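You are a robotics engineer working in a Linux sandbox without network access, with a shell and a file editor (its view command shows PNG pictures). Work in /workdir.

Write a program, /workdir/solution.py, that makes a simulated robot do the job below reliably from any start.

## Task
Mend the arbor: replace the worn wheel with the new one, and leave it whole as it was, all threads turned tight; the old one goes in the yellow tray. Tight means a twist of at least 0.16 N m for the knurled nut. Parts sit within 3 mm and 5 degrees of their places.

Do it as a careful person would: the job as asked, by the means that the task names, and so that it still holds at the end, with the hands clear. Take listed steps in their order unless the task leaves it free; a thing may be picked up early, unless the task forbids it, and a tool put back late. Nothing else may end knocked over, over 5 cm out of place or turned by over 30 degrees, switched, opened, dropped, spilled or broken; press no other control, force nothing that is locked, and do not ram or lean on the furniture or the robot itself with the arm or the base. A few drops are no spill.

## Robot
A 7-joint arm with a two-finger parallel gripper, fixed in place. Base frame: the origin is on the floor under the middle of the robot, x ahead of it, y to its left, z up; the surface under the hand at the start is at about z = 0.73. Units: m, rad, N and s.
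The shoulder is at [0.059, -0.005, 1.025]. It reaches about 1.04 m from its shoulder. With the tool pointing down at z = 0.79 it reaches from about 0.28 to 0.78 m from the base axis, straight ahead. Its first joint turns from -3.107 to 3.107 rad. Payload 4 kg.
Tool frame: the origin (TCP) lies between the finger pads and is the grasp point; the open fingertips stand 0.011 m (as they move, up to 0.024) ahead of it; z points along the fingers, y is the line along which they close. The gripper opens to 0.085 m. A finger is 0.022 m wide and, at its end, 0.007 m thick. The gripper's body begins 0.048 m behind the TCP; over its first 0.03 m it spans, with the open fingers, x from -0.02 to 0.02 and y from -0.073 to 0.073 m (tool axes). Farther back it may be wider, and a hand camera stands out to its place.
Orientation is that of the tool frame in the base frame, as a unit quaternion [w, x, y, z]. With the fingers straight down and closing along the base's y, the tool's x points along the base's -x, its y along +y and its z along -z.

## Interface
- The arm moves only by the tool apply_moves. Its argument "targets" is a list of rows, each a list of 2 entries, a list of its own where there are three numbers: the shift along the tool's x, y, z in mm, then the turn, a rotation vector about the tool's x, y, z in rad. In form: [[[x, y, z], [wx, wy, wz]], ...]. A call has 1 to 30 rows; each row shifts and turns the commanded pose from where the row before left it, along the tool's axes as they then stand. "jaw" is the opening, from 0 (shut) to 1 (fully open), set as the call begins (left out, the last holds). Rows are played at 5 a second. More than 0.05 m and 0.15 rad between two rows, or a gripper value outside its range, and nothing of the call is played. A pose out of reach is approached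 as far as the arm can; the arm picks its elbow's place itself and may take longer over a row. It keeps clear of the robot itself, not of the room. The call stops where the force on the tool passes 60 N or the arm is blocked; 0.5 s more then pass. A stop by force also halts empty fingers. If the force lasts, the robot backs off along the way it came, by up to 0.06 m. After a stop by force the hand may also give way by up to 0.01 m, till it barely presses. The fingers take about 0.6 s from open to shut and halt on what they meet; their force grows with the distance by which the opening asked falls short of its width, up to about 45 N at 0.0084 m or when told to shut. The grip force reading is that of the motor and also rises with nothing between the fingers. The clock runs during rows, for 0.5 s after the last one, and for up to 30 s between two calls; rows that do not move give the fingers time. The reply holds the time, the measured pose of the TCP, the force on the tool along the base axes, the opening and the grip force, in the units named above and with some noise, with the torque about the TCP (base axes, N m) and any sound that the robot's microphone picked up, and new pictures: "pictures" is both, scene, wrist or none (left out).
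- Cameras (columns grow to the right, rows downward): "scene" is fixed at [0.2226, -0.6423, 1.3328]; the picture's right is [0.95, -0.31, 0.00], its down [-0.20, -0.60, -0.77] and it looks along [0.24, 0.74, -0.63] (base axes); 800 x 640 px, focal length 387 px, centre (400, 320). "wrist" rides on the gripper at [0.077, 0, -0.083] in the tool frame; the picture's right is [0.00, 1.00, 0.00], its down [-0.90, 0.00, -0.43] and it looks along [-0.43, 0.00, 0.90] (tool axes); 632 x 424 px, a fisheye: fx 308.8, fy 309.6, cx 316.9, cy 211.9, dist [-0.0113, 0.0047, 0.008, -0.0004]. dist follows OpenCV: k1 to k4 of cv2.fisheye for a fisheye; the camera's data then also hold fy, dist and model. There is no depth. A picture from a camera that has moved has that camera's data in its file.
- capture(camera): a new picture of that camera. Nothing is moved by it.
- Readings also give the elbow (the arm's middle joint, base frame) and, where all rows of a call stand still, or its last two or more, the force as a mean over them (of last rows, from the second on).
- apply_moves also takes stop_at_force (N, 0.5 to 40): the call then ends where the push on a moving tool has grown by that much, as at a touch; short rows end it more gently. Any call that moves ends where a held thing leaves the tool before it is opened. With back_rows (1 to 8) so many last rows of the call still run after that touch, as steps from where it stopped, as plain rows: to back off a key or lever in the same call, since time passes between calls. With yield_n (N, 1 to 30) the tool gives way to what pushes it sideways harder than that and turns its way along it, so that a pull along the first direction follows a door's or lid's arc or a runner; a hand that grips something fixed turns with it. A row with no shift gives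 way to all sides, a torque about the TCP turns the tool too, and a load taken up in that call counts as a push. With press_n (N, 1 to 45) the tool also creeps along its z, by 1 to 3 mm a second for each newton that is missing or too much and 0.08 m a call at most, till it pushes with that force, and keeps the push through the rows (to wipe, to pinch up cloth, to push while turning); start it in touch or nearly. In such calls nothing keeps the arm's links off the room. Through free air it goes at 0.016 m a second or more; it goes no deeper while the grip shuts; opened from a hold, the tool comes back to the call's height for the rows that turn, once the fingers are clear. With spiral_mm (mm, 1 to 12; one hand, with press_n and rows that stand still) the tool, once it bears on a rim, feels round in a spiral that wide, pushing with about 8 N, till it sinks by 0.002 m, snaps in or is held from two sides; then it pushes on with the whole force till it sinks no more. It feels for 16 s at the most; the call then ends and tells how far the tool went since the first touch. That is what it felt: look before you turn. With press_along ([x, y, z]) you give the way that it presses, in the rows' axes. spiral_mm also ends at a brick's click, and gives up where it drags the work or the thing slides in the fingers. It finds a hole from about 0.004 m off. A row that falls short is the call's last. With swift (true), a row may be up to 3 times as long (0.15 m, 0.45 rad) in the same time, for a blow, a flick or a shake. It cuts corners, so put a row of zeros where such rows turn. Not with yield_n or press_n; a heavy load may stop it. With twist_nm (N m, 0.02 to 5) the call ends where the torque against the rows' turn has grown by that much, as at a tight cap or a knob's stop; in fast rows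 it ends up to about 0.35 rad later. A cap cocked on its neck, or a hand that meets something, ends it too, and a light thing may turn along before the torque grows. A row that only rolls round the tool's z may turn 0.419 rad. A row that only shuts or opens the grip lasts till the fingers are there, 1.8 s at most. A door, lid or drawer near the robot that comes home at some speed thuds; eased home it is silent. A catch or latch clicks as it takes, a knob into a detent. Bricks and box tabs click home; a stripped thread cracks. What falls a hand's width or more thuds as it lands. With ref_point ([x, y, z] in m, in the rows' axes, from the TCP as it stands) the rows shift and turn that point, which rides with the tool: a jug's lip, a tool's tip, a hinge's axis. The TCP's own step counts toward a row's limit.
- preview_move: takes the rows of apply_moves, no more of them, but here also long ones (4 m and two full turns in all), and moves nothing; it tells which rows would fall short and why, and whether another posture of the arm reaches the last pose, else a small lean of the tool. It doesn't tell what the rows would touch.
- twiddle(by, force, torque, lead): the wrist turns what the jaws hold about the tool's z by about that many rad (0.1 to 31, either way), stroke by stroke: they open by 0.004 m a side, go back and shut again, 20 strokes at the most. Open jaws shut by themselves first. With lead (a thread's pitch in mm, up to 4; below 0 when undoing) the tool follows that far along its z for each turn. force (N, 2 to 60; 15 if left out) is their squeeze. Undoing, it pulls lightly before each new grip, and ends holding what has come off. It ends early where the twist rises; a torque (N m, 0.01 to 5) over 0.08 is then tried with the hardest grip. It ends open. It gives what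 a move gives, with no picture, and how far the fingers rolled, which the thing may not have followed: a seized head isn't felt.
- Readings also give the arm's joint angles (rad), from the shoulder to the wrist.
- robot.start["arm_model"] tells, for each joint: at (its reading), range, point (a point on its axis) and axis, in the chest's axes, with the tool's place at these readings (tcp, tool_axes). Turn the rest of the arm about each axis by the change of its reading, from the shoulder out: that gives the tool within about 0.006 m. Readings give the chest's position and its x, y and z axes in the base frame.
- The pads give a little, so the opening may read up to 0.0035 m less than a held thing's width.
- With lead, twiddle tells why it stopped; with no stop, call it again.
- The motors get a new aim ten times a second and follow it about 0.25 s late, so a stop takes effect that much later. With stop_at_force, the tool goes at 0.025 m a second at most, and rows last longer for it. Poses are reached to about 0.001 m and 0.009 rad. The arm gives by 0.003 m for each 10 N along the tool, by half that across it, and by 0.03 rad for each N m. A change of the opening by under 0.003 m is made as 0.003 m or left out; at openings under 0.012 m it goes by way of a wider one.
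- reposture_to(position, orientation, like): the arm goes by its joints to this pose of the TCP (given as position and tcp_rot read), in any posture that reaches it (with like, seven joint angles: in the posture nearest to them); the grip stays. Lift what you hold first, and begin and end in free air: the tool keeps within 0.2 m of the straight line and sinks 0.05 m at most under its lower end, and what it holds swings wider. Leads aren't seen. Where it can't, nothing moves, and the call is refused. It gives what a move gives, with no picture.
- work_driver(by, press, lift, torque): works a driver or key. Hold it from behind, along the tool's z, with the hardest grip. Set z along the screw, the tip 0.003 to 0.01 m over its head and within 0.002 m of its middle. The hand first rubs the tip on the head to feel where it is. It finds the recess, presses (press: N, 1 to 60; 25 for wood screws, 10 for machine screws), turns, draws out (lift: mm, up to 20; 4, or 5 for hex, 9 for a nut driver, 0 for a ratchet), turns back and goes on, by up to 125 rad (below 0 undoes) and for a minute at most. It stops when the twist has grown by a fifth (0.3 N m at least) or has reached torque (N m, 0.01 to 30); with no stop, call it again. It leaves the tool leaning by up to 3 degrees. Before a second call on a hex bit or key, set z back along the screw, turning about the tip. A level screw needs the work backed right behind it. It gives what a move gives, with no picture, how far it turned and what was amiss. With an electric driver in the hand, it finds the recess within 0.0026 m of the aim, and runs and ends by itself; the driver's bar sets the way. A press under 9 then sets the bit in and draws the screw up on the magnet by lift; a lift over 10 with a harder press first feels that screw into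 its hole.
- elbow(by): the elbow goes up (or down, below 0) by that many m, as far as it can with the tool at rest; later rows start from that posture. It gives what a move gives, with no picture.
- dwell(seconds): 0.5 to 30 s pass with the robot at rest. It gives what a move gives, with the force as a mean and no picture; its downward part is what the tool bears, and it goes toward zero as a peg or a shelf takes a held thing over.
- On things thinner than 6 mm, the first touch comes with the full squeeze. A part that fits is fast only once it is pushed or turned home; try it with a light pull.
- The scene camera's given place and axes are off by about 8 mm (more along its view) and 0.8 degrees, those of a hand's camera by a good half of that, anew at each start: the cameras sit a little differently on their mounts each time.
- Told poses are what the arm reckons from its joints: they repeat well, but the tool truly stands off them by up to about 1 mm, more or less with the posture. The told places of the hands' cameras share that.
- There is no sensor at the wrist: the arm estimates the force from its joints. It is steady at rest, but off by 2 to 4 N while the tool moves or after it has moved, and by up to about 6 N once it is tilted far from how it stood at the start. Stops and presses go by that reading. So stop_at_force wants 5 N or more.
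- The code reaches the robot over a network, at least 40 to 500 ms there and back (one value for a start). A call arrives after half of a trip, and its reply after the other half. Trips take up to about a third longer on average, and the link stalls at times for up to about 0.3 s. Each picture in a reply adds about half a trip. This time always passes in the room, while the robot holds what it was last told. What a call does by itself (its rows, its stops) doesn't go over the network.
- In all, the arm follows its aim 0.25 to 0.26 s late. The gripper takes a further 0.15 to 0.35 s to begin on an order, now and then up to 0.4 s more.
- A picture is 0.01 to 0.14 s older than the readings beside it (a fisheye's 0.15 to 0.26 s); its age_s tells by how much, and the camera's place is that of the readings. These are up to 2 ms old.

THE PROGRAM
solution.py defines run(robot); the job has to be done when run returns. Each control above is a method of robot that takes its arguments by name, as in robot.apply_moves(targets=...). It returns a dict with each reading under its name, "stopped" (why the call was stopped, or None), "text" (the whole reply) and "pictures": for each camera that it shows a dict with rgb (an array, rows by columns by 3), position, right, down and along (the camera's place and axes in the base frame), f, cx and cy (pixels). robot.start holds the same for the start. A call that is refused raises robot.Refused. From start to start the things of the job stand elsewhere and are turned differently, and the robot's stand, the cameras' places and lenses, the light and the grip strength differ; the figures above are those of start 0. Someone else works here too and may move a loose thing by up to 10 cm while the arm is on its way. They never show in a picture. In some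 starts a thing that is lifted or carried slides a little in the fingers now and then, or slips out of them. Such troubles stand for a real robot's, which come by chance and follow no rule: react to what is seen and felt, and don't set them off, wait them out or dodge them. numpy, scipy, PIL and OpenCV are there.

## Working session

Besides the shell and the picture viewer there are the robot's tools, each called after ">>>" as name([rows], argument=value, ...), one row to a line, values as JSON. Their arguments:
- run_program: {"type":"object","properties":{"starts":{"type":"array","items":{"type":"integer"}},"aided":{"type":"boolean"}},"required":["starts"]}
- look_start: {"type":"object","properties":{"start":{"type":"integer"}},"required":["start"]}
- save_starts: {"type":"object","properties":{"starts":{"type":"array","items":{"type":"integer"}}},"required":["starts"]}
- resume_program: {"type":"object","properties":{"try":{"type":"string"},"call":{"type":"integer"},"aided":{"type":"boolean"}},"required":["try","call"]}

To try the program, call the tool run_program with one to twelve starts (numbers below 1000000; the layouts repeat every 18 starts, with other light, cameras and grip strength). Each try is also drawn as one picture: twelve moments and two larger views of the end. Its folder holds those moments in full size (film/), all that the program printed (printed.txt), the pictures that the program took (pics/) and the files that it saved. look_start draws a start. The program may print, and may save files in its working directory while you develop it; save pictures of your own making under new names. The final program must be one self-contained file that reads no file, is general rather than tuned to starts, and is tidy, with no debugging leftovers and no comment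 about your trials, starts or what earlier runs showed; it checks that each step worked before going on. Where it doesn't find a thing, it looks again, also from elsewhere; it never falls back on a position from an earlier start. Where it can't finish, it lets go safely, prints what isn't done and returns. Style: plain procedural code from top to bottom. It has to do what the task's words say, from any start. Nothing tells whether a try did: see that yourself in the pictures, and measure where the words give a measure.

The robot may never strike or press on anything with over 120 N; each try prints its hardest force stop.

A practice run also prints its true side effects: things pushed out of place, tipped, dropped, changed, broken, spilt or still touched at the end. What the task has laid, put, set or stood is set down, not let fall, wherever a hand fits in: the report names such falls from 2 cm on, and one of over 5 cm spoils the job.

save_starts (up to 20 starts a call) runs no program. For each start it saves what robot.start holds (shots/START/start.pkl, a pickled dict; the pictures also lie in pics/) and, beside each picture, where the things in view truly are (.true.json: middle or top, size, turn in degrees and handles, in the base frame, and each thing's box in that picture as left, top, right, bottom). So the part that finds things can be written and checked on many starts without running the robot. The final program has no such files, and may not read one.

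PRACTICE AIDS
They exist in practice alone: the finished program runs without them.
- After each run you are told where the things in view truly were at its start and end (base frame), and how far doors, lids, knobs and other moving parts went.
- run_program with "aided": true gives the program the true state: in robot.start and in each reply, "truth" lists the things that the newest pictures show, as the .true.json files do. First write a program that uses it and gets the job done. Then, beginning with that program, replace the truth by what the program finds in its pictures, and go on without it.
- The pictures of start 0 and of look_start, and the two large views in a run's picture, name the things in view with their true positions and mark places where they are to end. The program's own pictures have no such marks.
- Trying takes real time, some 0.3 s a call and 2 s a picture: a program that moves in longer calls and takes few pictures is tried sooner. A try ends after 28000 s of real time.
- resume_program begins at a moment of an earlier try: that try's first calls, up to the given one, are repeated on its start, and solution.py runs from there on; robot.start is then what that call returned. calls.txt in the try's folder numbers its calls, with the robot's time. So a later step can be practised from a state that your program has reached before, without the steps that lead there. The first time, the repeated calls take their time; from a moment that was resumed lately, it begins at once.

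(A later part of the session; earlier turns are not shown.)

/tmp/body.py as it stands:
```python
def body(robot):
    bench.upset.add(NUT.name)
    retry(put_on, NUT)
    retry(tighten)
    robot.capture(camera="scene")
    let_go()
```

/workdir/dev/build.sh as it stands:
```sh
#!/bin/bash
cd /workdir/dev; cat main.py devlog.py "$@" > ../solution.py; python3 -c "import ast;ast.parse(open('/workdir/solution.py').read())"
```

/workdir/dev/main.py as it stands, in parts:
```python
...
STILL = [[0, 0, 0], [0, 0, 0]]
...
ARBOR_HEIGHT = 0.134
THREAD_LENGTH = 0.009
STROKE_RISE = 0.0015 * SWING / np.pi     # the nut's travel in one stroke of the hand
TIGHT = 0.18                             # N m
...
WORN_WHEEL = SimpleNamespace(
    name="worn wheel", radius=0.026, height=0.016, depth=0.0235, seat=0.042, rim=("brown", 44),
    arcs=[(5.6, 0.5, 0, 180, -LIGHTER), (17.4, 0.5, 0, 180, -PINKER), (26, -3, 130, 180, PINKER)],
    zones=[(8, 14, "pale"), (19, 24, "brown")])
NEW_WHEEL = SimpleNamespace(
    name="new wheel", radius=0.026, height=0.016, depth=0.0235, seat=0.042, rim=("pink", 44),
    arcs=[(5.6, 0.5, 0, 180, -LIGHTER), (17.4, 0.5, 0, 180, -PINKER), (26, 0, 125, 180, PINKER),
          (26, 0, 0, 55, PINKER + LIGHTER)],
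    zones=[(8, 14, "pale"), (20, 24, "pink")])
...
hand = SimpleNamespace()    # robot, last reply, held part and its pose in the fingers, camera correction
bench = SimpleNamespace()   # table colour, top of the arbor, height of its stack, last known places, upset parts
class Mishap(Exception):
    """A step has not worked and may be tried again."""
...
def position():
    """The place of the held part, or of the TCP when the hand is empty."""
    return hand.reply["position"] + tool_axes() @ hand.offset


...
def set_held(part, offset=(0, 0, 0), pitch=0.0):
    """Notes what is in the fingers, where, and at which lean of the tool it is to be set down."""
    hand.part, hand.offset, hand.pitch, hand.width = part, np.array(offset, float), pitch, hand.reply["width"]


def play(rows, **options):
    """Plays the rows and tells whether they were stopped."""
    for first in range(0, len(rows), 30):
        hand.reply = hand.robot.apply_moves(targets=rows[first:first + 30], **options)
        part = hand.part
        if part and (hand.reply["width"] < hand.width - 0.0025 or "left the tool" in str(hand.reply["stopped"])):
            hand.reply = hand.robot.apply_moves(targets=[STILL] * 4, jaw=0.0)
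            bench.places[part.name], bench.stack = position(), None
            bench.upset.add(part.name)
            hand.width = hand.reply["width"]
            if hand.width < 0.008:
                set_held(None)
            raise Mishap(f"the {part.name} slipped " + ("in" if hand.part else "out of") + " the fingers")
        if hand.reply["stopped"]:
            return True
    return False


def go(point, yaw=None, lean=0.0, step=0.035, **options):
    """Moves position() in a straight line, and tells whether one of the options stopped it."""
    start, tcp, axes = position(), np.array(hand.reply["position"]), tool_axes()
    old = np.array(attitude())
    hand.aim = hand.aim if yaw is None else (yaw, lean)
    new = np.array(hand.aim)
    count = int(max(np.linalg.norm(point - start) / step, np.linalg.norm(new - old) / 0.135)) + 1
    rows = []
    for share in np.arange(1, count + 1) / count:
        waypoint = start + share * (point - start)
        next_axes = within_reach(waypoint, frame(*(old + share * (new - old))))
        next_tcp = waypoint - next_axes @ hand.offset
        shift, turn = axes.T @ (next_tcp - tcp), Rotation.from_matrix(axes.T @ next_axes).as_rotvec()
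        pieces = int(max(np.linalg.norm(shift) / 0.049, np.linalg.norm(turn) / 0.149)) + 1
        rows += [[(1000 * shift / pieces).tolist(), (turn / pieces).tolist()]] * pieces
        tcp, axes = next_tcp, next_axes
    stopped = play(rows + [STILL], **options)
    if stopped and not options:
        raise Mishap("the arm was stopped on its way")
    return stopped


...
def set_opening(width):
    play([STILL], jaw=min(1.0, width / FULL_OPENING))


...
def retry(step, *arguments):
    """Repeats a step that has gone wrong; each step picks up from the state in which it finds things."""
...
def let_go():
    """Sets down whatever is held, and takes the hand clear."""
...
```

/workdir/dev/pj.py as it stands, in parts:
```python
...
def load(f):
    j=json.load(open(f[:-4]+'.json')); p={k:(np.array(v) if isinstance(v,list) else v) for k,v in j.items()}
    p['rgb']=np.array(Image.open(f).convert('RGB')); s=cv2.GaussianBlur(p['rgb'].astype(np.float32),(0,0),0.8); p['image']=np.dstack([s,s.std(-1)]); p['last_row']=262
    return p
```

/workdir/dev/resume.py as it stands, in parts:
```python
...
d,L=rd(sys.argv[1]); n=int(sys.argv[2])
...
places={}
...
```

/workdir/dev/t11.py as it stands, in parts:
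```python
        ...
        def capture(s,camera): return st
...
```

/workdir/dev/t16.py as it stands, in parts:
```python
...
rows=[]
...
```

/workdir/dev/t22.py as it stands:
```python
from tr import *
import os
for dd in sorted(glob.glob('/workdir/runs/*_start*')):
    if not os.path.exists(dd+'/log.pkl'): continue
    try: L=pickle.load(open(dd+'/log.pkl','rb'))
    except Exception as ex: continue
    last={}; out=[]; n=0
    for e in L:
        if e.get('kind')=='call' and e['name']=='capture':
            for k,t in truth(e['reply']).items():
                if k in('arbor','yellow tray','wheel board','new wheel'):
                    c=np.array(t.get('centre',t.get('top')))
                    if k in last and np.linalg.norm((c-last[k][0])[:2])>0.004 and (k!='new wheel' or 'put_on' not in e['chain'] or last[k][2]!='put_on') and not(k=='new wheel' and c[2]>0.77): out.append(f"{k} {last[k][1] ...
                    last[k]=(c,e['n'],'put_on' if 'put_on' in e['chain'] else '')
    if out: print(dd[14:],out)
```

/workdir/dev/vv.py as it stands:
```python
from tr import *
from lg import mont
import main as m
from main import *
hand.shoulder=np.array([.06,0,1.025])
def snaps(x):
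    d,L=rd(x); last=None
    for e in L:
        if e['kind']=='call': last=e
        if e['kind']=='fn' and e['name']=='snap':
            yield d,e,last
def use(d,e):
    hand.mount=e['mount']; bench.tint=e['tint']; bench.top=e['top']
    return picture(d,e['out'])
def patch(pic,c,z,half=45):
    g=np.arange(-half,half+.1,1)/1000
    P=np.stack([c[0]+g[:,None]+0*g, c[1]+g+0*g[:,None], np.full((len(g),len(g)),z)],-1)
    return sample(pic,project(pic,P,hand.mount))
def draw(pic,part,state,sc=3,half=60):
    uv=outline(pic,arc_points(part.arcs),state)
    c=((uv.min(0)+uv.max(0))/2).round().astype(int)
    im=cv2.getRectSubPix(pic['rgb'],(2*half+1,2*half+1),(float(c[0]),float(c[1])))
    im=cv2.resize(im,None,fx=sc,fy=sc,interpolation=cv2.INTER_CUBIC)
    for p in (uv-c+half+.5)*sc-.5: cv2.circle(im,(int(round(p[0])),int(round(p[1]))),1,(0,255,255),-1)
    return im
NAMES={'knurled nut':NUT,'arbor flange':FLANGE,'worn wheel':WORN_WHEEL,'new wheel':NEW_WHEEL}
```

```bash
cd /workdir/dev && python3 tr.py 037_start4114 66 84; grep -h "slipped in" /workdir/runs/*/printed.txt | sort | uniq -c; python3 - <<'E'
import pickle,glob,os,numpy as np
for dd in sorted(glob.glob('/workdir/runs/*_start*')):
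    if not os.path.exists(dd+'/log.pkl'): continue
    try: L=pickle.load(open(dd+'/log.pkl','rb'))
    except Exception: continue
    seen=set(); prev=[]
    for e in L:
        if e.get('kind')=='call': prev.append(e)
        if e.get('kind')=='mishap' and 'slipped in' in e['text'] and e['n'] not in seen:
            seen.add(e['n']); a,b=prev[-2:]
            if 'position' in a['reply']: print(dd[14:],e['n'],e['text'],a['reply']['position'],a['reply']['width'],'->',b['reply']['width'],'>'.join(a['chain'][2:]),(a['reply']['stopped'] or '')[:50])
E
```

```text
66 157s run>take_off>lift_off>unscrew>roll x14  p[0.7293, 0.1015, 0.8878] F[1.0, 0.0, -2.0] Tz0.16 w0.0391 
67 158s run>take_off>lift_off>unscrew>go x2  p[0.7294, 0.1017, 0.8841] F[0.0, 1.0, 0.0] Tz0.26 w0.0391 
68 160s run>take_off>lift_off>unscrew>grip>set_opening x1 {'jaw': 0.0} p[0.729, 0.1021, 0.8844] F[-2.0, 1.0, 0.0] Tz0.19 w0.0274 
69 165s run>take_off>lift_off>unscrew>roll x14  p[0.7298, 0.1016, 0.8897] F[1.0, 0.0, -1.0] Tz0.09 w0.0274 
70 166s run>take_off>lift_off>carry>set_opening x1 {'jaw': 0.275} p[0.7297, 0.1018, 0.8894] F[1.0, 0.0, -1.0] Tz0.08 w0.0274 
71 168s run>take_off>lift_off>go x4 {'stop_at_force': 20} p[0.7298, 0.1017, 0.9028] F[-0.0, 0.0, -1.0] Tz0.18 w0.0274 
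72 172s run>take_off>lift_off>go x19  p[0.7294, 0.1016, 0.9036] F[1.0, 0.0, -0.0] Tz0.12 w0.0274 
73 174s run>take_off>park>set_down>travel>go x6  p[0.6188, 0.0847, 0.9035] F[1.0, -0.0, 0.0] Tz0.03 w0.0239 stopped in row 4: the held thing left the tool; the commanded pose is 
74 176s run>take_off>park>set_down>travel>go x4 {'jaw': 0.0} p[0.6184, 0.0846, 0.9033] F[1.0, 1.0, 1.0] Tz0.02 w0.0 
   !! set_down: the nut slipped out of the fingers
   !! take_off: the nut slipped out of the fingers
75 177s ake_off>is_on_spindle>stack_height>set_opening x1 {'jaw': 0.212} p[0.6184, 0.0846, 0.9032] F[1.0, 1.0, 1.0] Tz0.03 w0.0179 
76 178s >take_off>is_on_spindle>stack_height>travel>go x5  p[0.7302, 0.102, 0.9022] F[0.0, 1.0, 0.0] Tz0.27 w0.0179 
77 182s n>take_off>is_on_spindle>stack_height>lower>go x22 {'stop_at_force': 7} p[0.7303, 0.1019, 0.8744] F[0.0, 0.0, 2.0] Tz0.09 w0.0179 stopped in row 14: the force on the tool changed by as much as was ask
78 183s n>take_off>is_on_spindle>stack_height>lower>go x13 {'stop_at_force': 7} p[0.7304, 0.1017, 0.8744] F[0.0, 0.0, 1.0] Tz0.15 w0.0179 stopped in row 4: the force on the tool changed by as much as was aske
79 184s run>take_off>is_on_spindle>stack_height>go x2  p[0.7294, 0.1016, 0.8766] F[1.0, 1.0, -1.0] Tz0.12 w0.0179 
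   stack_height 0.8502
   stack_height 0.8502
   take_off None
   stack_height 0.8502
80 185s run>take_off>free_place>look>rise>go x2  p[0.7301, 0.1012, 0.9017] F[1.0, 0.0, -0.0] Tz0.06 w0.0179 
81 187s run>take_off>free_place>look>set_opening x1 {'jaw': 1.0} p[0.7301, 0.1012, 0.9015] F[0.0, 0.0, 0.0] Tz0.06 w0.0851 
82 189s run>take_off>free_place>look>travel>go x7  p[0.5264, 0.0713, 0.9017] F[1.0, 0.0, -2.0] Tz0.19 w0.0851 
83 SNAP run>take_off>free_place>look>snap new wh[0.528, 0.225, 0.747]/0 arbor [0.729, 0.103, 0.844]/0 knurle[1.133, -0.549, 0.014]/140 worn w[0.729, 0.103, 0.83]/0
   stack_height 0.8502
84 191s >take_off>lift_off>reach_for_stack>set_opening x1 {'jaw': 0.541} p[0.5266, 0.0715, 0.9016] F[2.0, 0.0, -2.0] Tz0.2 w0.0464 
      1 Trying again: the flange slipped in the fingers.
      1 Trying again: the new wheel slipped in the fingers.
      2 Trying again: the worn wheel slipped in the fingers.Traceback (most recent call last):
  File "<stdin>", line 8, in <module>
AttributeError: 'tuple' object has no attribute 'get'
```

```bash
cd /workdir/dev && sed -i "s/if e.get('kind')=='call' and e\['name'\]=='capture':/if isinstance(e,dict) and e.get('kind')=='call' and e['name']=='capture' and 'chain' in e:/" t22.py && python3 t22.py; cat t16.py; python3 t16.py 2>&1 | tail -90
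```

```text
016_start1003 ['wheel board 129..137 6mm']
016_start1021 ['wheel board 127..135 6mm']
016_start1039 ['wheel board 138..147 4mm']
017_start56 ['new wheel 122..130 104mm', 'new wheel 136..152 26mm', 'new wheel 159..175 7mm']
031_start1003 ['yellow tray 86..123 6mm']
037_start4105 ['arbor 108..128 12mm']
import os
from vv import *
rows=[]
for dd in sorted(glob.glob('/workdir/runs/0*_start*')):
    if not os.path.exists(dd+'/log.pkl'): continue
    try: d,L=rd(dd.split('/')[-1])
    except Exception: continue
    C=[e for e in L if e.get('kind')=='call']
    for i,e in enumerate(C[:-1]):
        if e['name']=='apply_moves' and e.get('part') and C[i+1]['kw'].get('jaw')==0.0 and C[i+1]['chain'][-1]=='play' and C[i+1]['chain']==e['chain'] and C[i+1]['reply'].get('width',1)<0.008:
            k=[k for k,p in NAMES.items() if p.name==e['part']][0]
            prev=[c for c in C[:i] if 'position' in c['reply']][-1]
            v=np.array(e['reply']['position'])-prev['reply']['position']
            land=None; tl=None
            for c in C[i+1:]:
                t=truth(c['reply']) if c['name']=='capture' else {}
                if k in t: land=t[k]['centre']; tl=t[k]['tilt']; break
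                if c.get('part')==e['part'] and c is not C[i+1]: land=c['reply']['position']; tl='?'; break
            if land is None: land=[9,9,9]
            p=np.array(e['reply']['position']); q=np.array(land)
            w,x,y,z=e['reply']['tcp_rot']; A=Rotation.from_quat([x,y,z,w]).as_matrix()
            rows.append((e['part'],dd[-13:],e['n'],R(p,2),'mv',R(v,2),'yaw %.1f'%np.arctan2(A[0,1],-A[1,1]),'d',R(q[:2]-p[:2],3),'z %.2f'%q[2],tl,'>'.join(e['chain'][-5:-2])))
for r in sorted(rows,key=lambda r:(r[0],r[3][2])): print(*r)
new wheel 032_start2002 144 [0.78, 0.06, 0.81] mv [-0.0, 0.0, 0.04] yaw 0.0 d [0.006, -0.007] z 0.74 14 retry>put_on>pick_up
new wheel s/032_start58 158 [0.78, 0.06, 0.81] mv [0.0, 0.0, 0.04] yaw -0.5 d [0.01, 0.002] z 0.74 12 retry>put_on>pick_up
new wheel 033_start1019 266 [0.54, 0.21, 0.81] mv [0.0, 0.0, 0.05] yaw 0.5 d [0.001, -0.002] z 0.75 0 put_on>put_on>pick_up
new wheel 033_start1019 285 [0.54, 0.21, 0.81] mv [0.0, -0.0, 0.05] yaw 0.5 d [-0.0, 0.005] z 0.75 0 put_on>put_on>pick_up
new wheel s/033_start61 297 [0.59, 0.05, 0.81] mv [-0.0, 0.0, 0.04] yaw 0.1 d [-0.0, 0.008] z 0.75 0 put_on>put_on>pick_up
new wheel 035_start4107 143 [0.57, 0.21, 0.81] mv [-0.0, 0.0, 0.04] yaw 0.7 d [0.002, -0.003] z 0.75 0 retry>put_on>pick_up
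new wheel 022_start1022 495 [0.52, 0.21, 0.9] mv [0.0, -0.0, 0.09] yaw 0.7 d [0.002, -0.001] z 0.75 0 slide_on>travel>rise
new wheel 031_start3018 165 [0.52, 0.06, 0.9] mv [-0.08, -0.21, -0.0] yaw 0.2 d [-0.021, 0.107] z 0.74 0 put_on>slide_on>travel
new wheel 031_start3018 188 [0.49, -0.0, 0.9] mv [0.0, 0.0, 0.0] yaw 1.6 d [-0.097, -0.002] z 0.74 180 retry>put_on>slide_on
new wheel 031_start3018 224 [0.39, -0.01, 0.9] mv [0.0, 0.0, 0.1] yaw -0.7 d [-0.007, -0.006] z 0.74 180 slide_on>travel>rise
new wheel 032_start1003 145 [0.66, 0.23, 0.9] mv [0.0, -0.0, 0.09] yaw 0.0 d [-0.057, -0.045] z 0.75 180 slide_on>travel>rise
new wheel 032_start2007 144 [0.72, 0.12, 0.9] mv [0.02, -0.1, -0.0] yaw 0.2 d [-0.01, 0.051] z 0.75 0 put_on>slide_on>travel
new wheel 035_start4102 146 [0.68, 0.04, 0.9] mv [-0.0, -0.0, 0.09] yaw 0.1 d [-0.003, 0.001] z 0.75 0 slide_on>travel>rise
new wheel 037_start4116 154 [0.52, 0.08, 0.9] mv [-0.04, -0.12, -0.0] yaw 0.2 d [0.018, 0.046] z 0.74 0 put_on>slide_on>travel
new wheel 037_start4118 141 [0.52, 0.21, 0.9] mv [-0.0, 0.0, 0.09] yaw 0.4 d [-0.038, 0.017] z 0.74 15 slide_on>travel>rise
nut 030_start4004 346 [0.39, -0.08, 0.76] mv [0.0, -0.0, -0.04] yaw -1.8 d [0.001, 0.007] z 0.74 180 park>set_down>lower
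nut s/021_start58 140 [0.52, -0.08, 0.77] mv [-0.0, 0.0, -0.03] yaw -0.2 d [-0.0, -0.001] z 0.74 0 park>set_down>lower
nut s/021_start58 316 [0.52, -0.08, 0.77] mv [0.0, -0.0, 0.0] yaw -0.2 d [-0.004, -0.007] z 0.74 0 park>set_down>lower
nut s/021_start59 902 [0.51, 0.05, 0.77] mv [0.0, 0.0, -0.03] yaw 0.1 d [0.001, 0.0] z 0.74 180 park>set_down>lower
nut 030_start4004 396 [0.39, -0.07, 0.77] mv [-0.0, -0.0, -0.02] yaw -1.8 d [0.005, 0.032] z 0.74 0 park>set_down>lower
nut 032_start4044 91 [0.42, 0.13, 0.77] mv [-0.0, -0.0, 0.0] yaw -0.0 d [-0.001, -0.0] z 0.74 0 park>set_down>lower
nut 033_start1019 214 [0.41, 0.07, 0.77] mv [-0.0, 0.0, -0.03] yaw 1.5 d [-0.022, 0.004] z 0.74 0 park>set_down>lower
nut 031_start1009 265 [0.63, -0.05, 0.78] mv [-0.0, -0.0, -0.02] yaw 1.0 d [-0.026, -0.036] z 0.74 0 park>set_down>lower
nut s/033_start61 513 [0.47, -0.09, 0.79] mv [-0.01, 0.02, 0.03] yaw -1.4 d [0.005, -0.028] z 0.74 180 tip>park>set_down
nut 021_start1003 400 [0.57, 0.03, 0.8] mv [-0.0, 0.0, 0.05] yaw 0.1 d [0.014, -0.035] z 0.74 180 put_on>retry>pick_up
nut s/021_start59 2239 [0.51, 0.05, 0.8] mv [-0.0, 0.0, 0.04] yaw 0.1 d [-0.003, 0.011] z 0.74 90 put_on>retry>pick_up
nut 022_start1023 372 [0.49, -0.02, 0.8] mv [0.0, 0.0, 0.05] yaw -0.0 d [0.009, -0.029] z 0.74 90 put_on>put_on>pick_up
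nut 024_start1009 408 [0.59, -0.06, 0.8] mv [-0.01, 0.03, 0.04] yaw -1.3 d [0.006, -0.109] z 0.74 0 tip>park>set_down
nut 024_start1009 430 [0.6, -0.17, 0.8] mv [-0.0, -0.0, 0.04] yaw -0.3 d [0.026, 0.064] z 0.74 180 put_on>put_on>pick_up
nut 030_start4004 292 [0.39, -0.08, 0.8] mv [0.0, 0.01, 0.04] yaw -1.8 d [0.388, -0.008] z 0.74 90 tip>park>set_down
nut 033_start1019 444 [0.39, -0.0, 0.8] mv [0.0, 0.0, 0.04] yaw 0.0 d [-0.008, -0.017] z 0.74 180 put_on>put_on>pick_up
nut 033_start1020 203 [0.42, 0.12, 0.8] mv [-0.0, 0.0, 0.04] yaw 0.3 d [0.006, -0.04] z 0.74 0 put_on>retry>pick_up
nut 033_start4022 220 [0.39, -0.08, 0.8] mv [0.0, 0.01, 0.04] yaw -1.9 d [-0.001, 0.021] z 0.74 180 tip>park>set_down
nut 033_start4022 263 [0.39, -0.08, 0.8] mv [0.0, 0.01, 0.04] yaw -1.9 d [0.077, -0.027] z 0.74 90 tip>park>set_down
nut 035_start4101 219 [0.5, -0.03, 0.8] mv [0.0, 0.0, 0.05] yaw -0.1 d [-0.003, -0.034] z 0.74 0 retry>put_on>pick_up
nut 035_start4110 215 [0.52, -0.07, 0.8] mv [-0.0, 0.0, 0.05] yaw -0.1 d [-0.006, 0.003] z 0.74 90 retry>put_on>pick_up
nut 035_start4106 74 [0.54, -0.12, 0.81] mv [0.0, 0.0, -0.09] yaw -0.2 d [0.005, -0.016] z 0.74 0 park>set_down>travel
nut s/021_start61 72 [0.48, -0.11, 0.82] mv [0.0, -0.0, -0.08] yaw -0.3 d [0.011, 0.066] z 0.74 180 park>set_down>travel
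nut s/032_start59 74 [0.51, 0.05, 0.83] mv [0.0, 0.0, -0.07] yaw 0.1 d [0.028, 0.032] z 0.74 180 park>set_down>travel
nut 033_start1019 422 [0.41, 0.09, 0.87] mv [-0.0, 0.0, 0.1] yaw 1.6 d [-0.016, -0.095] z 0.74 180 set_down>travel>rise
nut 033_start1020 512 [0.42, 0.17, 0.87] mv [0.0, 0.0, 0.11] yaw -1.9 d [-0.011, -0.039] z 0.74 0 set_down>travel>rise
nut 022_start1009 279 [0.6, -0.09, 0.89] mv [-0.0, -0.0, 0.13] yaw -1.3 d [-0.052, -0.084] z 0.74 180 set_down>travel>rise
nut 035_start4103 199 [0.49, 0.06, 0.89] mv [-0.0, 0.0, 0.08] yaw 0.1 d [-0.003, 0.006] z 0.74 0 slide_on>travel>rise
nut 035_start4110 278 [0.52, -0.13, 0.89] mv [-0.0, 0.0, 0.09] yaw -0.3 d [0.002, -0.001] z 0.74 0 slide_on>travel>rise
nut 021_start1003 134 [0.61, 0.01, 0.9] mv [0.03, -0.0, 0.0] yaw 0.5 d [-0.009, 0.005] z 0.74 0 put_on>retry>travel
nut 021_start1003 244 [0.58, 0.01, 0.9] mv [-0.0, -0.0, 0.1] yaw 0.0 d [-0.023, 0.209] z 0.74 180 retry>travel>rise
nut 021_start1003 501 [0.58, 0.02, 0.9] mv [-0.05, -0.01, 0.0] yaw 0.6 d [0.018, 0.008] z 0.74 180 free_place>look>travel
nut 021_start1009 71 [0.6, -0.08, 0.9] mv [-0.16, 0.02, -0.0] yaw -0.2 d [-0.021, -0.066] z 0.74 180 park>set_down>travel
nut 021_start1022 190 [0.37, -0.0, 0.9] mv [-0.08, -0.04, -0.0] yaw 0.4 d [0.005, 0.007] z 0.74 0 free_place>look>travel
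nut 021_start1022 246 [0.45, 0.04, 0.9] mv [0.03, -0.02, -0.0] yaw 1.0 d [-0.008, 0.007] z 0.74 0 put_on>retry>travel
nut 021_start1022 482 [0.44, 0.05, 0.9] mv [0.02, -0.02, 0.0] yaw 0.7 d [-0.006, 0.006] z 0.74 0 put_on>retry>travel
nut 021_start1022 496 [0.46, 0.04, 0.9] mv [0.03, -0.02, 0.0] yaw 0.9 d [-0.01, 0.004] z 0.74 0 put_on>retry>travel
nut 021_start1023 133 [0.49, -0.03, 0.9] mv [-0.0, 0.0, 0.1] yaw -0.1 d [-0.1, 0.201] z 0.74 180 retry>travel>rise
nut 021_start1023 276 [0.48, -0.03, 0.9] mv [-0.06, 0.0, 0.0] yaw 0.4 d [0.026, -0.013] z 0.74 180 free_place>look>travel
nut 021_start1023 378 [0.49, -0.03, 0.9] mv [0.06, 0.0, 0.0] yaw -0.1 d [-0.036, 0.003] z 0.74 180 park>set_down>travel
nut 021_start1042 216 [0.62, -0.07, 0.9] mv [0.04, -0.01, -0.0] yaw 0.9 d [-0.004, -0.001] z 0.74 0 put_on>retry>travel
nut 021_start2003 452 [0.51, 0.06, 0.9] mv [0.0, -0.0, 0.1] yaw 0.1 d [-0.0, -0.102] z 0.74 90 retry>travel>rise
nut 021_start2005 71 [0.56, -0.13, 0.9] mv [-0.07, 0.02, 0.0] yaw 1.0 d [-0.662, -0.175] z 0.01 90 park>set_down>travel
nut 021_start2007 218 [0.61, -0.04, 0.9] mv [0.0, 0.0, 0.1] yaw -0.1 d [0.012, -0.001] z 0.74 0 retry>travel>rise
nut 021_start2007 233 [0.6, -0.04, 0.9] mv [-0.06, 0.0, 0.0] yaw 0.4 d [0.02, -0.006] z 0.74 0 free_place>look>travel
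nut 021_start2007 332 [0.54, -0.04, 0.9] mv [-0.11, 0.0, 0.0] yaw -0.1 d [0.001, 0.003] z 0.74 180 free_place>look>travel
nut s/021_start59 489 [0.54, 0.05, 0.9] mv [0.03, 0.0, -0.0] yaw 0.7 d [-0.003, 0.011] z 0.74 90 put_on>retry>travel
nut s/021_start59 1539 [0.51, 0.05, 0.9] mv [0.06, 0.01, -0.0] yaw 0.1 d [-0.022, 0.001] z 0.74 180 park>set_down>travel
nut s/021_start59 1877 [0.51, 0.05, 0.9] mv [0.06, 0.01, -0.0] yaw 0.1 d [-0.01, -0.003] z 0.74 180 park>set_down>travel
nut s/021_start61 446 [0.45, -0.17, 0.9] mv [0.03, -0.07, 0.0] yaw -0.4 d [-0.051, 0.072] z 0.74 0 park>set_down>travel
nut 022_start1009 247 [0.59, -0.06, 0.9] mv [-0.01, 0.03, -0.02] yaw -1.3 d [-0.033, 0.067] z 0.74 0 park>set_down>travel
nut 022_start1009 311 [0.6, -0.09, 0.9] mv [-0.0, -0.0, 0.14] yaw -1.3 d [0.048, -0.026] z 0.74 90 set_down>travel>rise
nut 024_start1022 357 [0.42, 0.07, 0.9] mv [0.0, -0.0, 0.1] yaw 0.2 d [0.014, 0.123] z 0.74 180 slide_on>travel>rise
nut 030_start3036 87 [0.43, 0.11, 0.9] mv [-0.06, 0.12, 0.0] yaw 2.4 d [0.417, -3.172] z 0.01 90 park>set_down>travel
nut 030_start4004 196 [0.47, -0.11, 0.9] mv [0.08, -0.02, -0.0] yaw 0.5 d [-0.016, 0.034] z 0.74 90 put_on>slide_on>travel
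nut 030_start4007 72 [0.43, 0.05, 0.9] mv [-0.11, 0.07, -0.0] yaw 2.4 d [-0.286, 0.427] z 0.01 180 park>set_down>travel
nut 031_start1009 212 [0.57, 0.0, 0.9] mv [0.0, -0.0, 0.1] yaw -0.0 d [-0.002, -0.086] z 0.74 90 slide_on>travel>rise
nut 031_start3036 88 [0.42, 0.12, 0.9] mv [-0.07, 0.13, -0.0] yaw -0.0 d [-0.006, -0.092] z 0.74 180 park>set_down>travel
nut 031_start4004 79 [0.39, -0.09, 0.9] mv [-0.15, 0.04, -0.0] yaw -0.3 d [-0.014, -0.039] z 0.74 0 park>set_down>travel
nut 032_start2002 226 [0.52, -0.1, 0.9] mv [0.0, -0.0, 0.1] yaw -0.2 d [0.012, -0.004] z 0.74 0 slide_on>travel>rise
nut 033_start1017 403 [0.6, -0.04, 0.9] mv [-0.0, -0.0, 0.1] yaw -0.1 d [-0.008, -0.099] z 0.74 0 slide_on>travel>rise
nut 033_start1019 184 [0.42, 0.05, 0.9] mv [0.0, 0.0, 0.1] yaw 0.1 d [0.007, -0.007] z 0.74 180 look>travel>rise
nut 037_start4114 73 [0.62, 0.08, 0.9] mv [-0.11, -0.02, -0.0] yaw 0.1 d [0.514, -0.634] z 0.01 140 park>set_down>travel
nut 022_start1009 215 [0.6, -0.09, 0.91] mv [0.0, 0.0, 0.15] yaw -1.3 d [-0.022, -0.004] z 0.74 0 set_down>travel>rise
nut 022_start1017 200 [0.61, -0.03, 0.91] mv [0.0, 0.0, 0.15] yaw 0.9 d [0.088, -0.064] z 0.74 0 set_down>travel>rise
nut 022_start1022 185 [0.42, 0.08, 0.91] mv [0.0, 0.0, 0.15] yaw 1.4 d [-0.327, 0.097] z 0.05 180 set_down>travel>rise
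worn wheel 029_start3018 71 [0.57, -0.08, 0.8] mv [0.03, -0.01, 0.03] yaw -0.3 d [-0.024, 0.01] z 0.75 28 retry>stow_worn_wheel>pick_up
worn wheel s/021_start61 140 [0.63, -0.15, 0.9] mv [0.0, 0.0, 0.05] yaw -0.3 d [-0.001, -0.001] z 0.90 ? retry>take_off>lift_off
worn wheel 032_start4008 134 [0.57, -0.16, 0.9] mv [0.08, -0.15, 0.0] yaw -0.0 d [-0.024, 0.051] z 0.74 0 lay_in_tray>set_down>travel
worn wheel 033_start1017 120 [0.71, -0.2, 0.9] mv [-0.06, -0.14, 0.0] yaw 0.2 d [0.02, 0.055] z 0.74 0 lay_in_tray>set_down>travel
worn wheel 030_start4007 110 [0.55, -0.07, 0.91] mv [0.01, -0.06, 0.03] yaw -0.1 d [-0.009, 0.058] z 0.90 ? search>look>travel
worn wheel 024_start1023 111 [0.56, -0.16, 0.92] mv [-0.09, -0.12, 0.02] yaw -0.3 d [0.027, 0.032] z 0.74 0 search>look>travel
worn wheel 028_start3018 132 [0.52, -0.12, 0.92] mv [0.04, -0.11, 0.02] yaw -0.2 d [0.005, 0.051] z 0.76 50 search>look>travel
worn wheel 037_start4105 118 [0.71, -0.2, 0.92] mv [-0.04, -0.09, 0.04] yaw -0.3 d [0.036, 0.077] z 0.83 0 search>look>travel
worn wheel 031_start1003 114 [0.68, -0.16, 0.93] mv [-0.06, -0.17, 0.03] yaw -0.3 d [-0.653, 0.782] z 0.01 180 search>look>travel
```

View /workdir/runs/037_start4114/film.png

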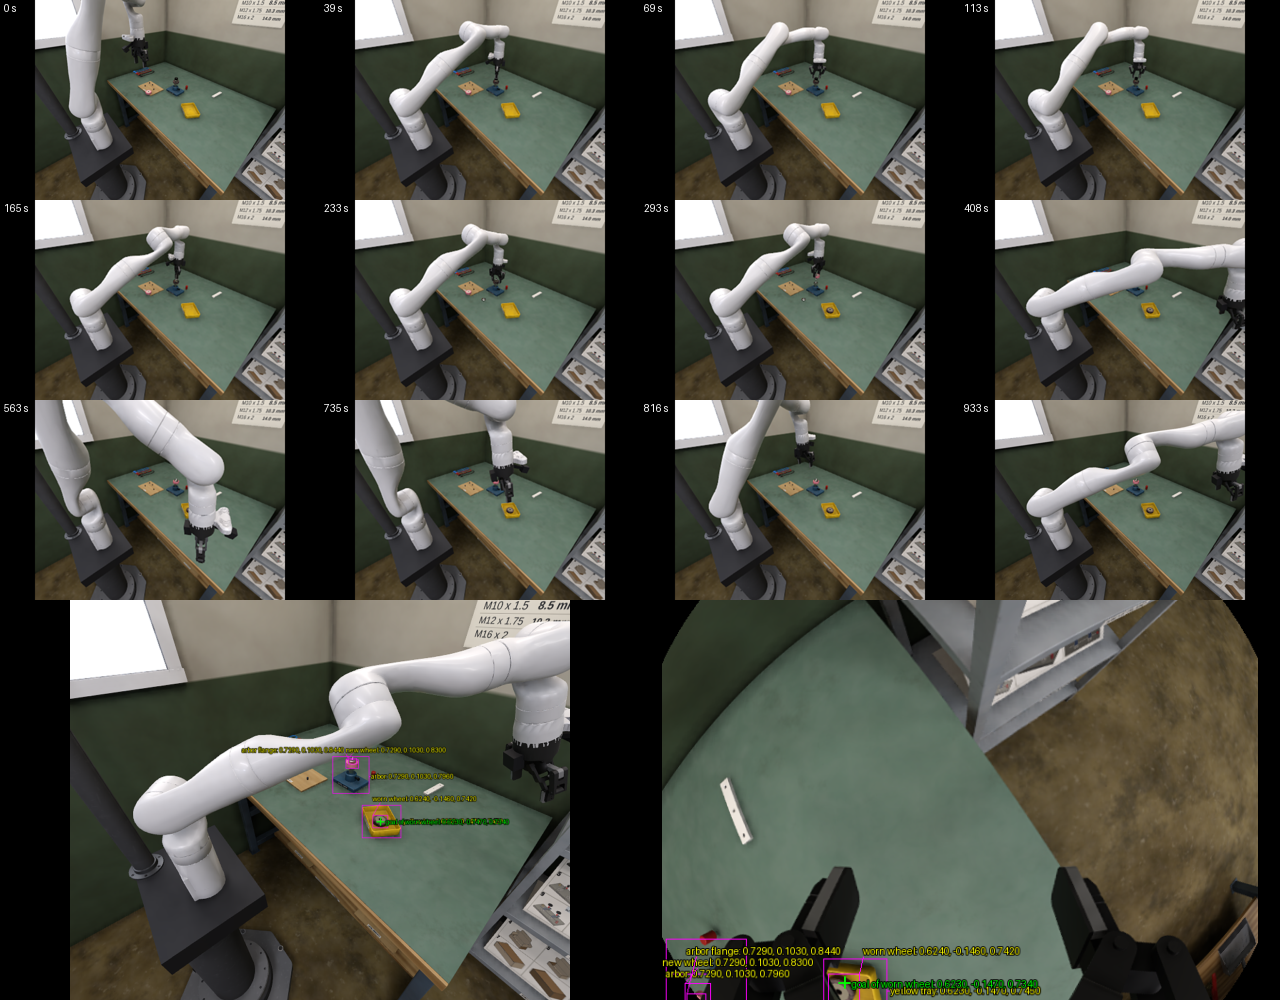

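```bash
cd /workdir/dev && cat > /tmp/b2.py <<'E'
def body(robot):
    for i in range(14):
        r = robot.capture(camera="scene")
        print(r.get("time_s"), [(t["centre"], t["tilt"]) for t in r.get("truth", []) if t["name"] == "knurled nut"])
E
python3 resume.py 037_start4114 73 /tmp/b2.py; python3 tr.py 037_start4114 236 300 | grep -E "SNAP|spot_part|standing|travel" | cut -c1-150 | head -70
```

```text
236 426s >put_on>pick_up>lay_flat>search>look>travel>go x10  p[0.6988, -0.1403, 1.0306] F[0.0, 0.0, 0.0] Tz0.16 w0.0851 
237 SNAP run>put_on>pick_up>lay_flat>search>look>snap new wh[0.729, 0.103, 0.83]/0 arbor [0.729, 0.103, 0.844]/0 knurle[1.133, -0.549, 0.014]/140 worn
   standing_outline [array([ 0.85424995, -0.55075002]), array([0.96476322, 0.26311962, 0.        ])]
238 430s >put_on>pick_up>lay_flat>search>look>travel>go x13  p[0.8129, -0.517, 0.9339] F[0.0, 1.0, -1.0] Tz0.25 w0.0851 
239 SNAP run>put_on>pick_up>lay_flat>search>look>snap new wh[0.729, 0.103, 0.83]/0 arbor [0.729, 0.103, 0.844]/0 knurle[1.133, -0.549, 0.014]/140 worn
   standing_outline [None, None]
240 435s run>put_on>pick_up>search>look>travel>go x20  p[0.5753, 0.0786, 0.9314] F[1.0, -0.0, -1.0] Tz0.13 w0.0851 
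241 SNAP run>put_on>pick_up>search>look>snap new wh[0.729, 0.103, 0.83]/0 arbor [0.729, 0.103, 0.844]/0 knurle[1.133, -0.549, 0.014]/140 worn w[0.624,
   spot_part None
242 437s run>put_on>pick_up>search>look>travel>go x4  p[0.5749, 0.0776, 1.031] F[0.0, 0.0, -1.0] Tz0.25 w0.0851 
243 SNAP run>put_on>pick_up>search>look>snap new wh[0.729, 0.103, 0.83]/0 arbor [0.729, 0.103, 0.844]/0 knurle[1.133, -0.549, 0.014]/140 worn w[0.624,
   spot_part None
244 439s run>put_on>pick_up>search>look>travel>go x4  p[0.5759, -0.0008, 1.031] F[0.0, 0.0, -1.0] Tz0.07 w0.0851 
245 SNAP run>put_on>pick_up>search>look>snap new wh[0.729, 0.103, 0.83]/0 arbor [0.729, 0.103, 0.844]/0 knurle[1.133, -0.549, 0.014]/140 worn w[0.624,
   spot_part None
246 441s run>put_on>pick_up>search>look>travel>go x8  p[0.5805, 0.2426, 1.0308] F[1.0, 0.0, -0.0] Tz0.32 w0.0851 
247 SNAP run>put_on>pick_up>search>look>snap new wh[0.729, 0.103, 0.83]/0 arbor [0.729, 0.103, 0.844]/0 knurle[1.133, -0.549, 0.014]/140 worn w[0.624,
   spot_part None
248 445s run>put_on>pick_up>search>look>travel>go x15  p[0.5813, -0.2422, 1.0304] F[1.0, 1.0, -0.0] Tz0.07 w0.0851 
249 SNAP run>put_on>pick_up>search>look>snap new wh[0.729, 0.103, 0.83]/0 arbor [0.729, 0.103, 0.844]/0 knurle[1.133, -0.549, 0.014]/140 worn w[0.624,
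   spot_part None
250 448s run>put_on>pick_up>search>look>travel>go x6  p[0.4134, -0.2336, 1.0307] F[-0.0, 0.0, -0.0] Tz0.25 w0.0851 
251 SNAP run>put_on>pick_up>search>look>snap new wh[0.729, 0.103, 0.83]/0 arbor [0.729, 0.103, 0.844]/0 knurle[1.133, -0.549, 0.014]/140 worn w[0.624,
   spot_part None
252 450s run>put_on>pick_up>search>look>travel>go x8  p[0.4064, 0.0, 1.0311] F[1.0, 0.0, 0.0] Tz0.22 w0.0851 
253 SNAP run>put_on>pick_up>search>look>snap new wh[0.729, 0.103, 0.83]/0 arbor [0.729, 0.103, 0.844]/0 knurle[1.133, -0.549, 0.014]/140 worn w[0.624,
   spot_part None
254 453s run>put_on>pick_up>search>look>travel>go x8  p[0.4121, 0.2356, 1.0313] F[1.0, -0.0, -0.0] Tz0.17 w0.0851 
255 SNAP run>put_on>pick_up>search>look>snap new wh[0.729, 0.103, 0.83]/0 arbor [0.729, 0.103, 0.844]/0 knurle[1.133, -0.549, 0.014]/140 worn w[0.624,
   spot_part None
256 456s run>put_on>pick_up>search>look>travel>go x10  p[0.6968, 0.14, 1.0298] F[-1.0, -1.0, -1.0] Tz0.31 w0.0851 
257 SNAP run>put_on>pick_up>search>look>snap new wh[0.729, 0.103, 0.83]/0 arbor [0.729, 0.103, 0.844]/0 knurle[1.133, -0.549, 0.014]/140 worn w[0.624,
   spot_part None
258 459s run>put_on>pick_up>search>look>travel>go x10  p[0.6965, -0.1404, 1.0312] F[0.0, -0.0, -0.0] Tz0.1 w0.0851 
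259 SNAP run>put_on>pick_up>search>look>snap new wh[0.729, 0.103, 0.83]/0 arbor [0.729, 0.103, 0.844]/0 knurle[1.133, -0.549, 0.014]/140 worn w[0.624,
   spot_part None
260 462s _on>pick_up>lay_flat>free_place>look>travel>go x10  p[0.5281, 0.0723, 0.9012] F[1.0, -1.0, -1.0] Tz0.15 w0.0851 
261 SNAP n>put_on>pick_up>lay_flat>free_place>look>snap new wh[0.729, 0.103, 0.83]/0 arbor [0.729, 0.103, 0.844]/0 knurle[1.133, -0.549, 0.014]/140 wo
262 463s >put_on>pick_up>lay_flat>search>look>travel>go x3  p[0.5753, 0.0777, 0.9302] F[0.0, 0.0, -0.0] Tz0.17 w0.0851 
263 SNAP run>put_on>pick_up>lay_flat>search>look>snap new wh[0.729, 0.103, 0.83]/0 arbor [0.729, 0.103, 0.844]/0 knurle[1.133, -0.549, 0.014]/140 worn
   standing_outline [None, None]
264 465s >put_on>pick_up>lay_flat>search>look>travel>go x4  p[0.5743, 0.0779, 1.0321] F[-0.0, 0.0, -1.0] Tz0.16 w0.0851 
265 SNAP run>put_on>pick_up>lay_flat>search>look>snap new wh[0.729, 0.103, 0.83]/0 arbor [0.729, 0.103, 0.844]/0 knurle[1.133, -0.549, 0.014]/140 worn
   standing_outline [None, None]
266 466s >put_on>pick_up>lay_flat>search>look>travel>go x4  p[0.5757, 0.0001, 1.0303] F[-0.0, 0.0, 1.0] Tz-0.01 w0.0851 
267 SNAP run>put_on>pick_up>lay_flat>search>look>snap new wh[0.729, 0.103, 0.83]/0 arbor [0.729, 0.103, 0.844]/0 knurle[1.133, -0.549, 0.014]/140 worn
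   standing_outline [None, None]
268 469s >put_on>pick_up>lay_flat>search>look>travel>go x8  p[0.5809, 0.2421, 1.0304] F[0.0, 0.0, 0.0] Tz-0.04 w0.0851 
269 SNAP run>put_on>pick_up>lay_flat>search>look>snap new wh[0.729, 0.103, 0.83]/0 arbor [0.729, 0.103, 0.844]/0 knurle[1.133, -0.549, 0.014]/140 worn
   standing_outline [None, None]
270 473s >put_on>pick_up>lay_flat>search>look>travel>go x15  p[0.5811, -0.2425, 1.0315] F[0.0, 0.0, -1.0] Tz0.02 w0.0851 
271 SNAP run>put_on>pick_up>lay_flat>search>look>snap new wh[0.729, 0.103, 0.83]/0 arbor [0.729, 0.103, 0.844]/0 knurle[1.133, -0.549, 0.014]/140 worn
   standing_outline [array([ 0.70300001, -0.55400002]), array([ 1.00000000e+00, -2.22044605e-16,  1.22464680e-16])]
272 476s >put_on>pick_up>lay_flat>search>look>travel>go x10  p[0.6698, -0.5249, 0.9304] F[0.0, -0.0, -0.0] Tz0.27 w0.0851 
273 SNAP run>put_on>pick_up>lay_flat>search>look>snap new wh[0.729, 0.103, 0.83]/0 arbor [0.729, 0.103, 0.844]/0 knurle[1.133, -0.549, 0.014]/140 worn
   standing_outline [None, None]
274 479s >put_on>pick_up>lay_flat>search>look>travel>go x13  p[0.4123, -0.2351, 1.0302] F[-0.0, -1.0, -1.0] Tz0.12 w0.0851 
275 SNAP run>put_on>pick_up>lay_flat>search>look>snap new wh[0.729, 0.103, 0.83]/0 arbor [0.729, 0.103, 0.844]/0 knurle[1.133, -0.549, 0.014]/140 worn
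   standing_outline [array([ 0.30766371, -0.54903227]), array([ 9.43858574e-01, -3.30349804e-01,  1.22464680e-16])]
276 482s >put_on>pick_up>lay_flat>search>look>travel>go x11  p[0.2892, -0.5079, 0.9308] F[1.0, -0.0, -0.0] Tz0.26 w0.0851 
277 SNAP run>put_on>pick_up>lay_flat>search>look>snap new wh[0.729, 0.103, 0.83]/0 arbor [0.729, 0.103, 0.844]/0 knurle[1.133, -0.549, 0.014]/140 worn
   standing_outline [None, None]
278 486s >put_on>pick_up>lay_flat>search>look>travel>go x17  p[0.405, 0.0001, 1.0332] F[1.0, -0.0, 1.0] Tz0.23 w0.0851 
279 SNAP run>put_on>pick_up>lay_flat>search>look>snap new wh[0.729, 0.103, 0.83]/0 arbor [0.729, 0.103, 0.844]/0 knurle[1.133, -0.549, 0.014]/140 worn
   standing_outline [array([ 0.32787901, -0.36111143]), array([ 9.59365645e-01, -2.82165835e-01,  1.22464680e-16])]
280 489s >put_on>pick_up>lay_flat>search>look>travel>go x12  p[0.3024, -0.326, 0.9291] F[0.0, 1.0, -0.0] Tz0.16 w0.0851 
281 SNAP run>put_on>pick_up>lay_flat>search>look>snap new wh[0.729, 0.103, 0.83]/0 arbor [0.729, 0.103, 0.844]/0 knurle[1.133, -0.549, 0.014]/140 worn
   standing_outline [array([ 0.33499998, -0.41299999]), array([ 1.00000000e+00, -2.22044605e-16,  1.22464680e-16])]
282 491s >put_on>pick_up>lay_flat>search>look>travel>go x3  p[0.31, -0.3766, 0.9308] F[-0.0, 0.0, -1.0] Tz0.3 w0.0851 
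283 SNAP run>put_on>pick_up>lay_flat>search>look>snap new wh[0.729, 0.103, 0.83]/0 arbor [0.729, 0.103, 0.844]/0 knurle[1.133, -0.549, 0.014]/140 worn
```

>>> resume_program(try="037_start4114", call=73, aided=true)

```text
start 4114: the program ran to its end; ended at 175 s after 14 calls; force stops 0; side effects: ga nut on the floor; picture: runs/038_start4114/film.png
truly, at the start (base frame, m): arbor middle [0.729, 0.103, 0.796], turned -88.0 degrees; new wheel middle [0.528, 0.225, 0.747], turned -116.0 degrees; arbor flange middle [0.729, 0.103, 0.844], turned -88.0 degrees; knurled nut middle [0.729, 0.103, 0.857], turned -88.0 degrees; worn wheel middle [0.729, 0.103, 0.83], turned -88.0 degrees; tray top [0.623, -0.146, 0.734], turned -123.0 degrees; wheel board middle [0.595, 0.285, 0.74], turned -90.0 degrees
truly, at the end (base frame, m): arbor middle [0.729, 0.103, 0.796], turned -88.0 degrees; new wheel middle [0.528, 0.225, 0.747], turned -116.0 degrees; arbor flange middle [0.729, 0.103, 0.844], turned -88.0 degrees; knurled nut middle [0.709, -0.68, 0.04], turned -108.0 degrees; worn wheel middle [0.729, 0.103, 0.83], turned -88.0 degrees; tray top [0.623, -0.146, 0.734], turned -123.0 degrees; end stop middle [0.825, 0.055, 0.752], turned -103.0 degrees; wheel board middle [0.595, 0.285, 0.74], turned -90.0 degrees; yellow tray middle [0.623, -0.146, 0.745], turned -123.0 degrees
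None [([0.299, -0.15, 0.691], 107)]
None [([0.253, -0.201, 0.499], 101)]
None [([0.212, -0.247, 0.199], 84)]
None [([0.247, -0.314, 0.104], 147)]
None [([0.378, -0.416, 0.234], 149)]
None [([0.507, -0.471, 0.25], 150)]
None [([0.633, -0.456, 0.153], 74)]
None [([0.707, -0.471, 0.114], 118)]
None [([0.742, -0.504, 0.107], 131)]
None [([0.749, -0.526, 0.117], 122)]
None [([0.756, -0.547, 0.099], 109)]
None [([0.758, -0.585, 0.017], 110)]
None [([0.745, -0.626, 0.062], 109)]
None [([0.728, -0.664, 0.029], 114)]
```

```bash
cd /workdir/dev && python3 - <<'E'
s=open('main.py').read()
a=s[s.index('def play(rows'):s.index('def go(point')]
b='''def catch_slip():
    """Shuts the fingers on a slipping part; they open again if they meet nothing, or only the spindle."""
    part = hand.part
    hand.reply = hand.robot.apply_moves(targets=[STILL] * 4, jaw=0.0)
    bench.places[part.name], bench.stack, hand.width = position(), None, hand.reply["width"]
    bench.upset.add(part.name)
    if hand.width > SPINDLE_WIDTH + 0.0005:
        return f"the {part.name} slipped in the fingers"
    set_held(None)
    set_opening(2 * SPINDLE_WIDTH)
    return f"the {part.name} slipped out of the fingers"


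def play(rows, **options):
    """Plays the rows and tells whether they were stopped."""
    for first in range(0, len(rows), 30):
        hand.reply = hand.robot.apply_moves(targets=rows[first:first + 30], **options)
        if hand.part and (hand.reply["width"] < hand.width - 0.0025 or "left the tool" in str(hand.reply["stopped"])):
            raise Mishap(catch_slip())
        if hand.reply["stopped"]:
            return True
    return False


'''
s=s.replace(a,b)
s=s.replace("THREAD_LENGTH = 0.009\n","SPINDLE_WIDTH = 0.01\nTHREAD_LENGTH = 0.009\n")
a='''def go(point, yaw=None, lean=0.0, step=0.035, **options):
    """Moves position() in a straight line, and tells whether one of the options stopped it."""
'''
b='''def go(point, yaw=None, lean=0.0, step=None, **options):
    """Moves position() in a straight line, slowly with a load, and tells whether one of the options stopped it."""
    step = step or (0.015 if hand.part else 0.035)
'''
assert a in s; s=s.replace(a,b)
open('main.py','w').write(s)
t=open('t16.py').read().replace("C[i+1]['chain'][-1]=='play' and C[i+1]['chain']==e['chain']","C[i+1]['chain'][-1] in('play','catch_slip') and C[i+1]['chain'][:len(e['chain'])]==e['chain']").replace("    C=[e","    if L and not isinstance(L[0],dict): continue\n    C=[e")
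open('t16.py','w').write(t)
E
awk 'length>120' main.py
cat > /tmp/b3.py <<'E'
def body(robot):
    try:
        print(catch_slip())
    except Mishap as e: print(e)
    print(hand.part, hand.reply["width"])
    retry(take_off, WORN_WHEEL)
    retry(stow_worn_wheel, True)
    retry(put_on, NEW_WHEEL)
    let_go()
E
python3 resume.py 037_start4105 115 /tmp/b3.py
```

```text
(no output)
```

>>> resume_program(try="037_start4105", call=115, aided=true)

```text
start 4105: the program ran to its end; ended at 381 s after 66 calls; force stops 0; side effects: none; picture: runs/039_start4105/film.png
truly, at the start (base frame, m): arbor middle [0.754, -0.11, 0.796], turned -150.0 degrees; arbor flange middle [0.754, -0.11, 0.816], turned -150.0 degrees; new wheel middle [0.68, 0.043, 0.747], turned 128.0 degrees; arbor flange middle [0.754, -0.11, 0.844], turned -150.0 degrees; knurled nut middle [0.754, -0.11, 0.857], turned -150.0 degrees; worn wheel middle [0.754, -0.11, 0.83], turned -150.0 degrees; tray top [0.709, -0.343, 0.734], turned -90.0 degrees
truly, at the end (base frame, m): arbor middle [0.754, -0.11, 0.796], turned -150.0 degrees; new wheel middle [0.754, -0.11, 0.83], turned -155.0 degrees; arbor flange middle [0.611, -0.165, 0.736], turned -149.0 degrees; knurled nut middle [0.595, -0.085, 0.737], turned 95.0 degrees; worn wheel middle [0.708, -0.344, 0.742], turned -136.0 degrees; tray top [0.709, -0.343, 0.734], turned -90.0 degrees; end stop middle [0.925, -0.095, 0.752], turned -103.0 degrees; yellow tray middle [0.709, -0.343, 0.745], turned -90.0 degrees; wheel board middle [0.71, 0.157, 0.74], turned -66.0 degrees
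the worn wheel slipped out of the fingers
None 0.0199
```

```bash
cd /workdir/dev && ./build.sh && cp main.py main_v5.py
```

```text
(no output)
```

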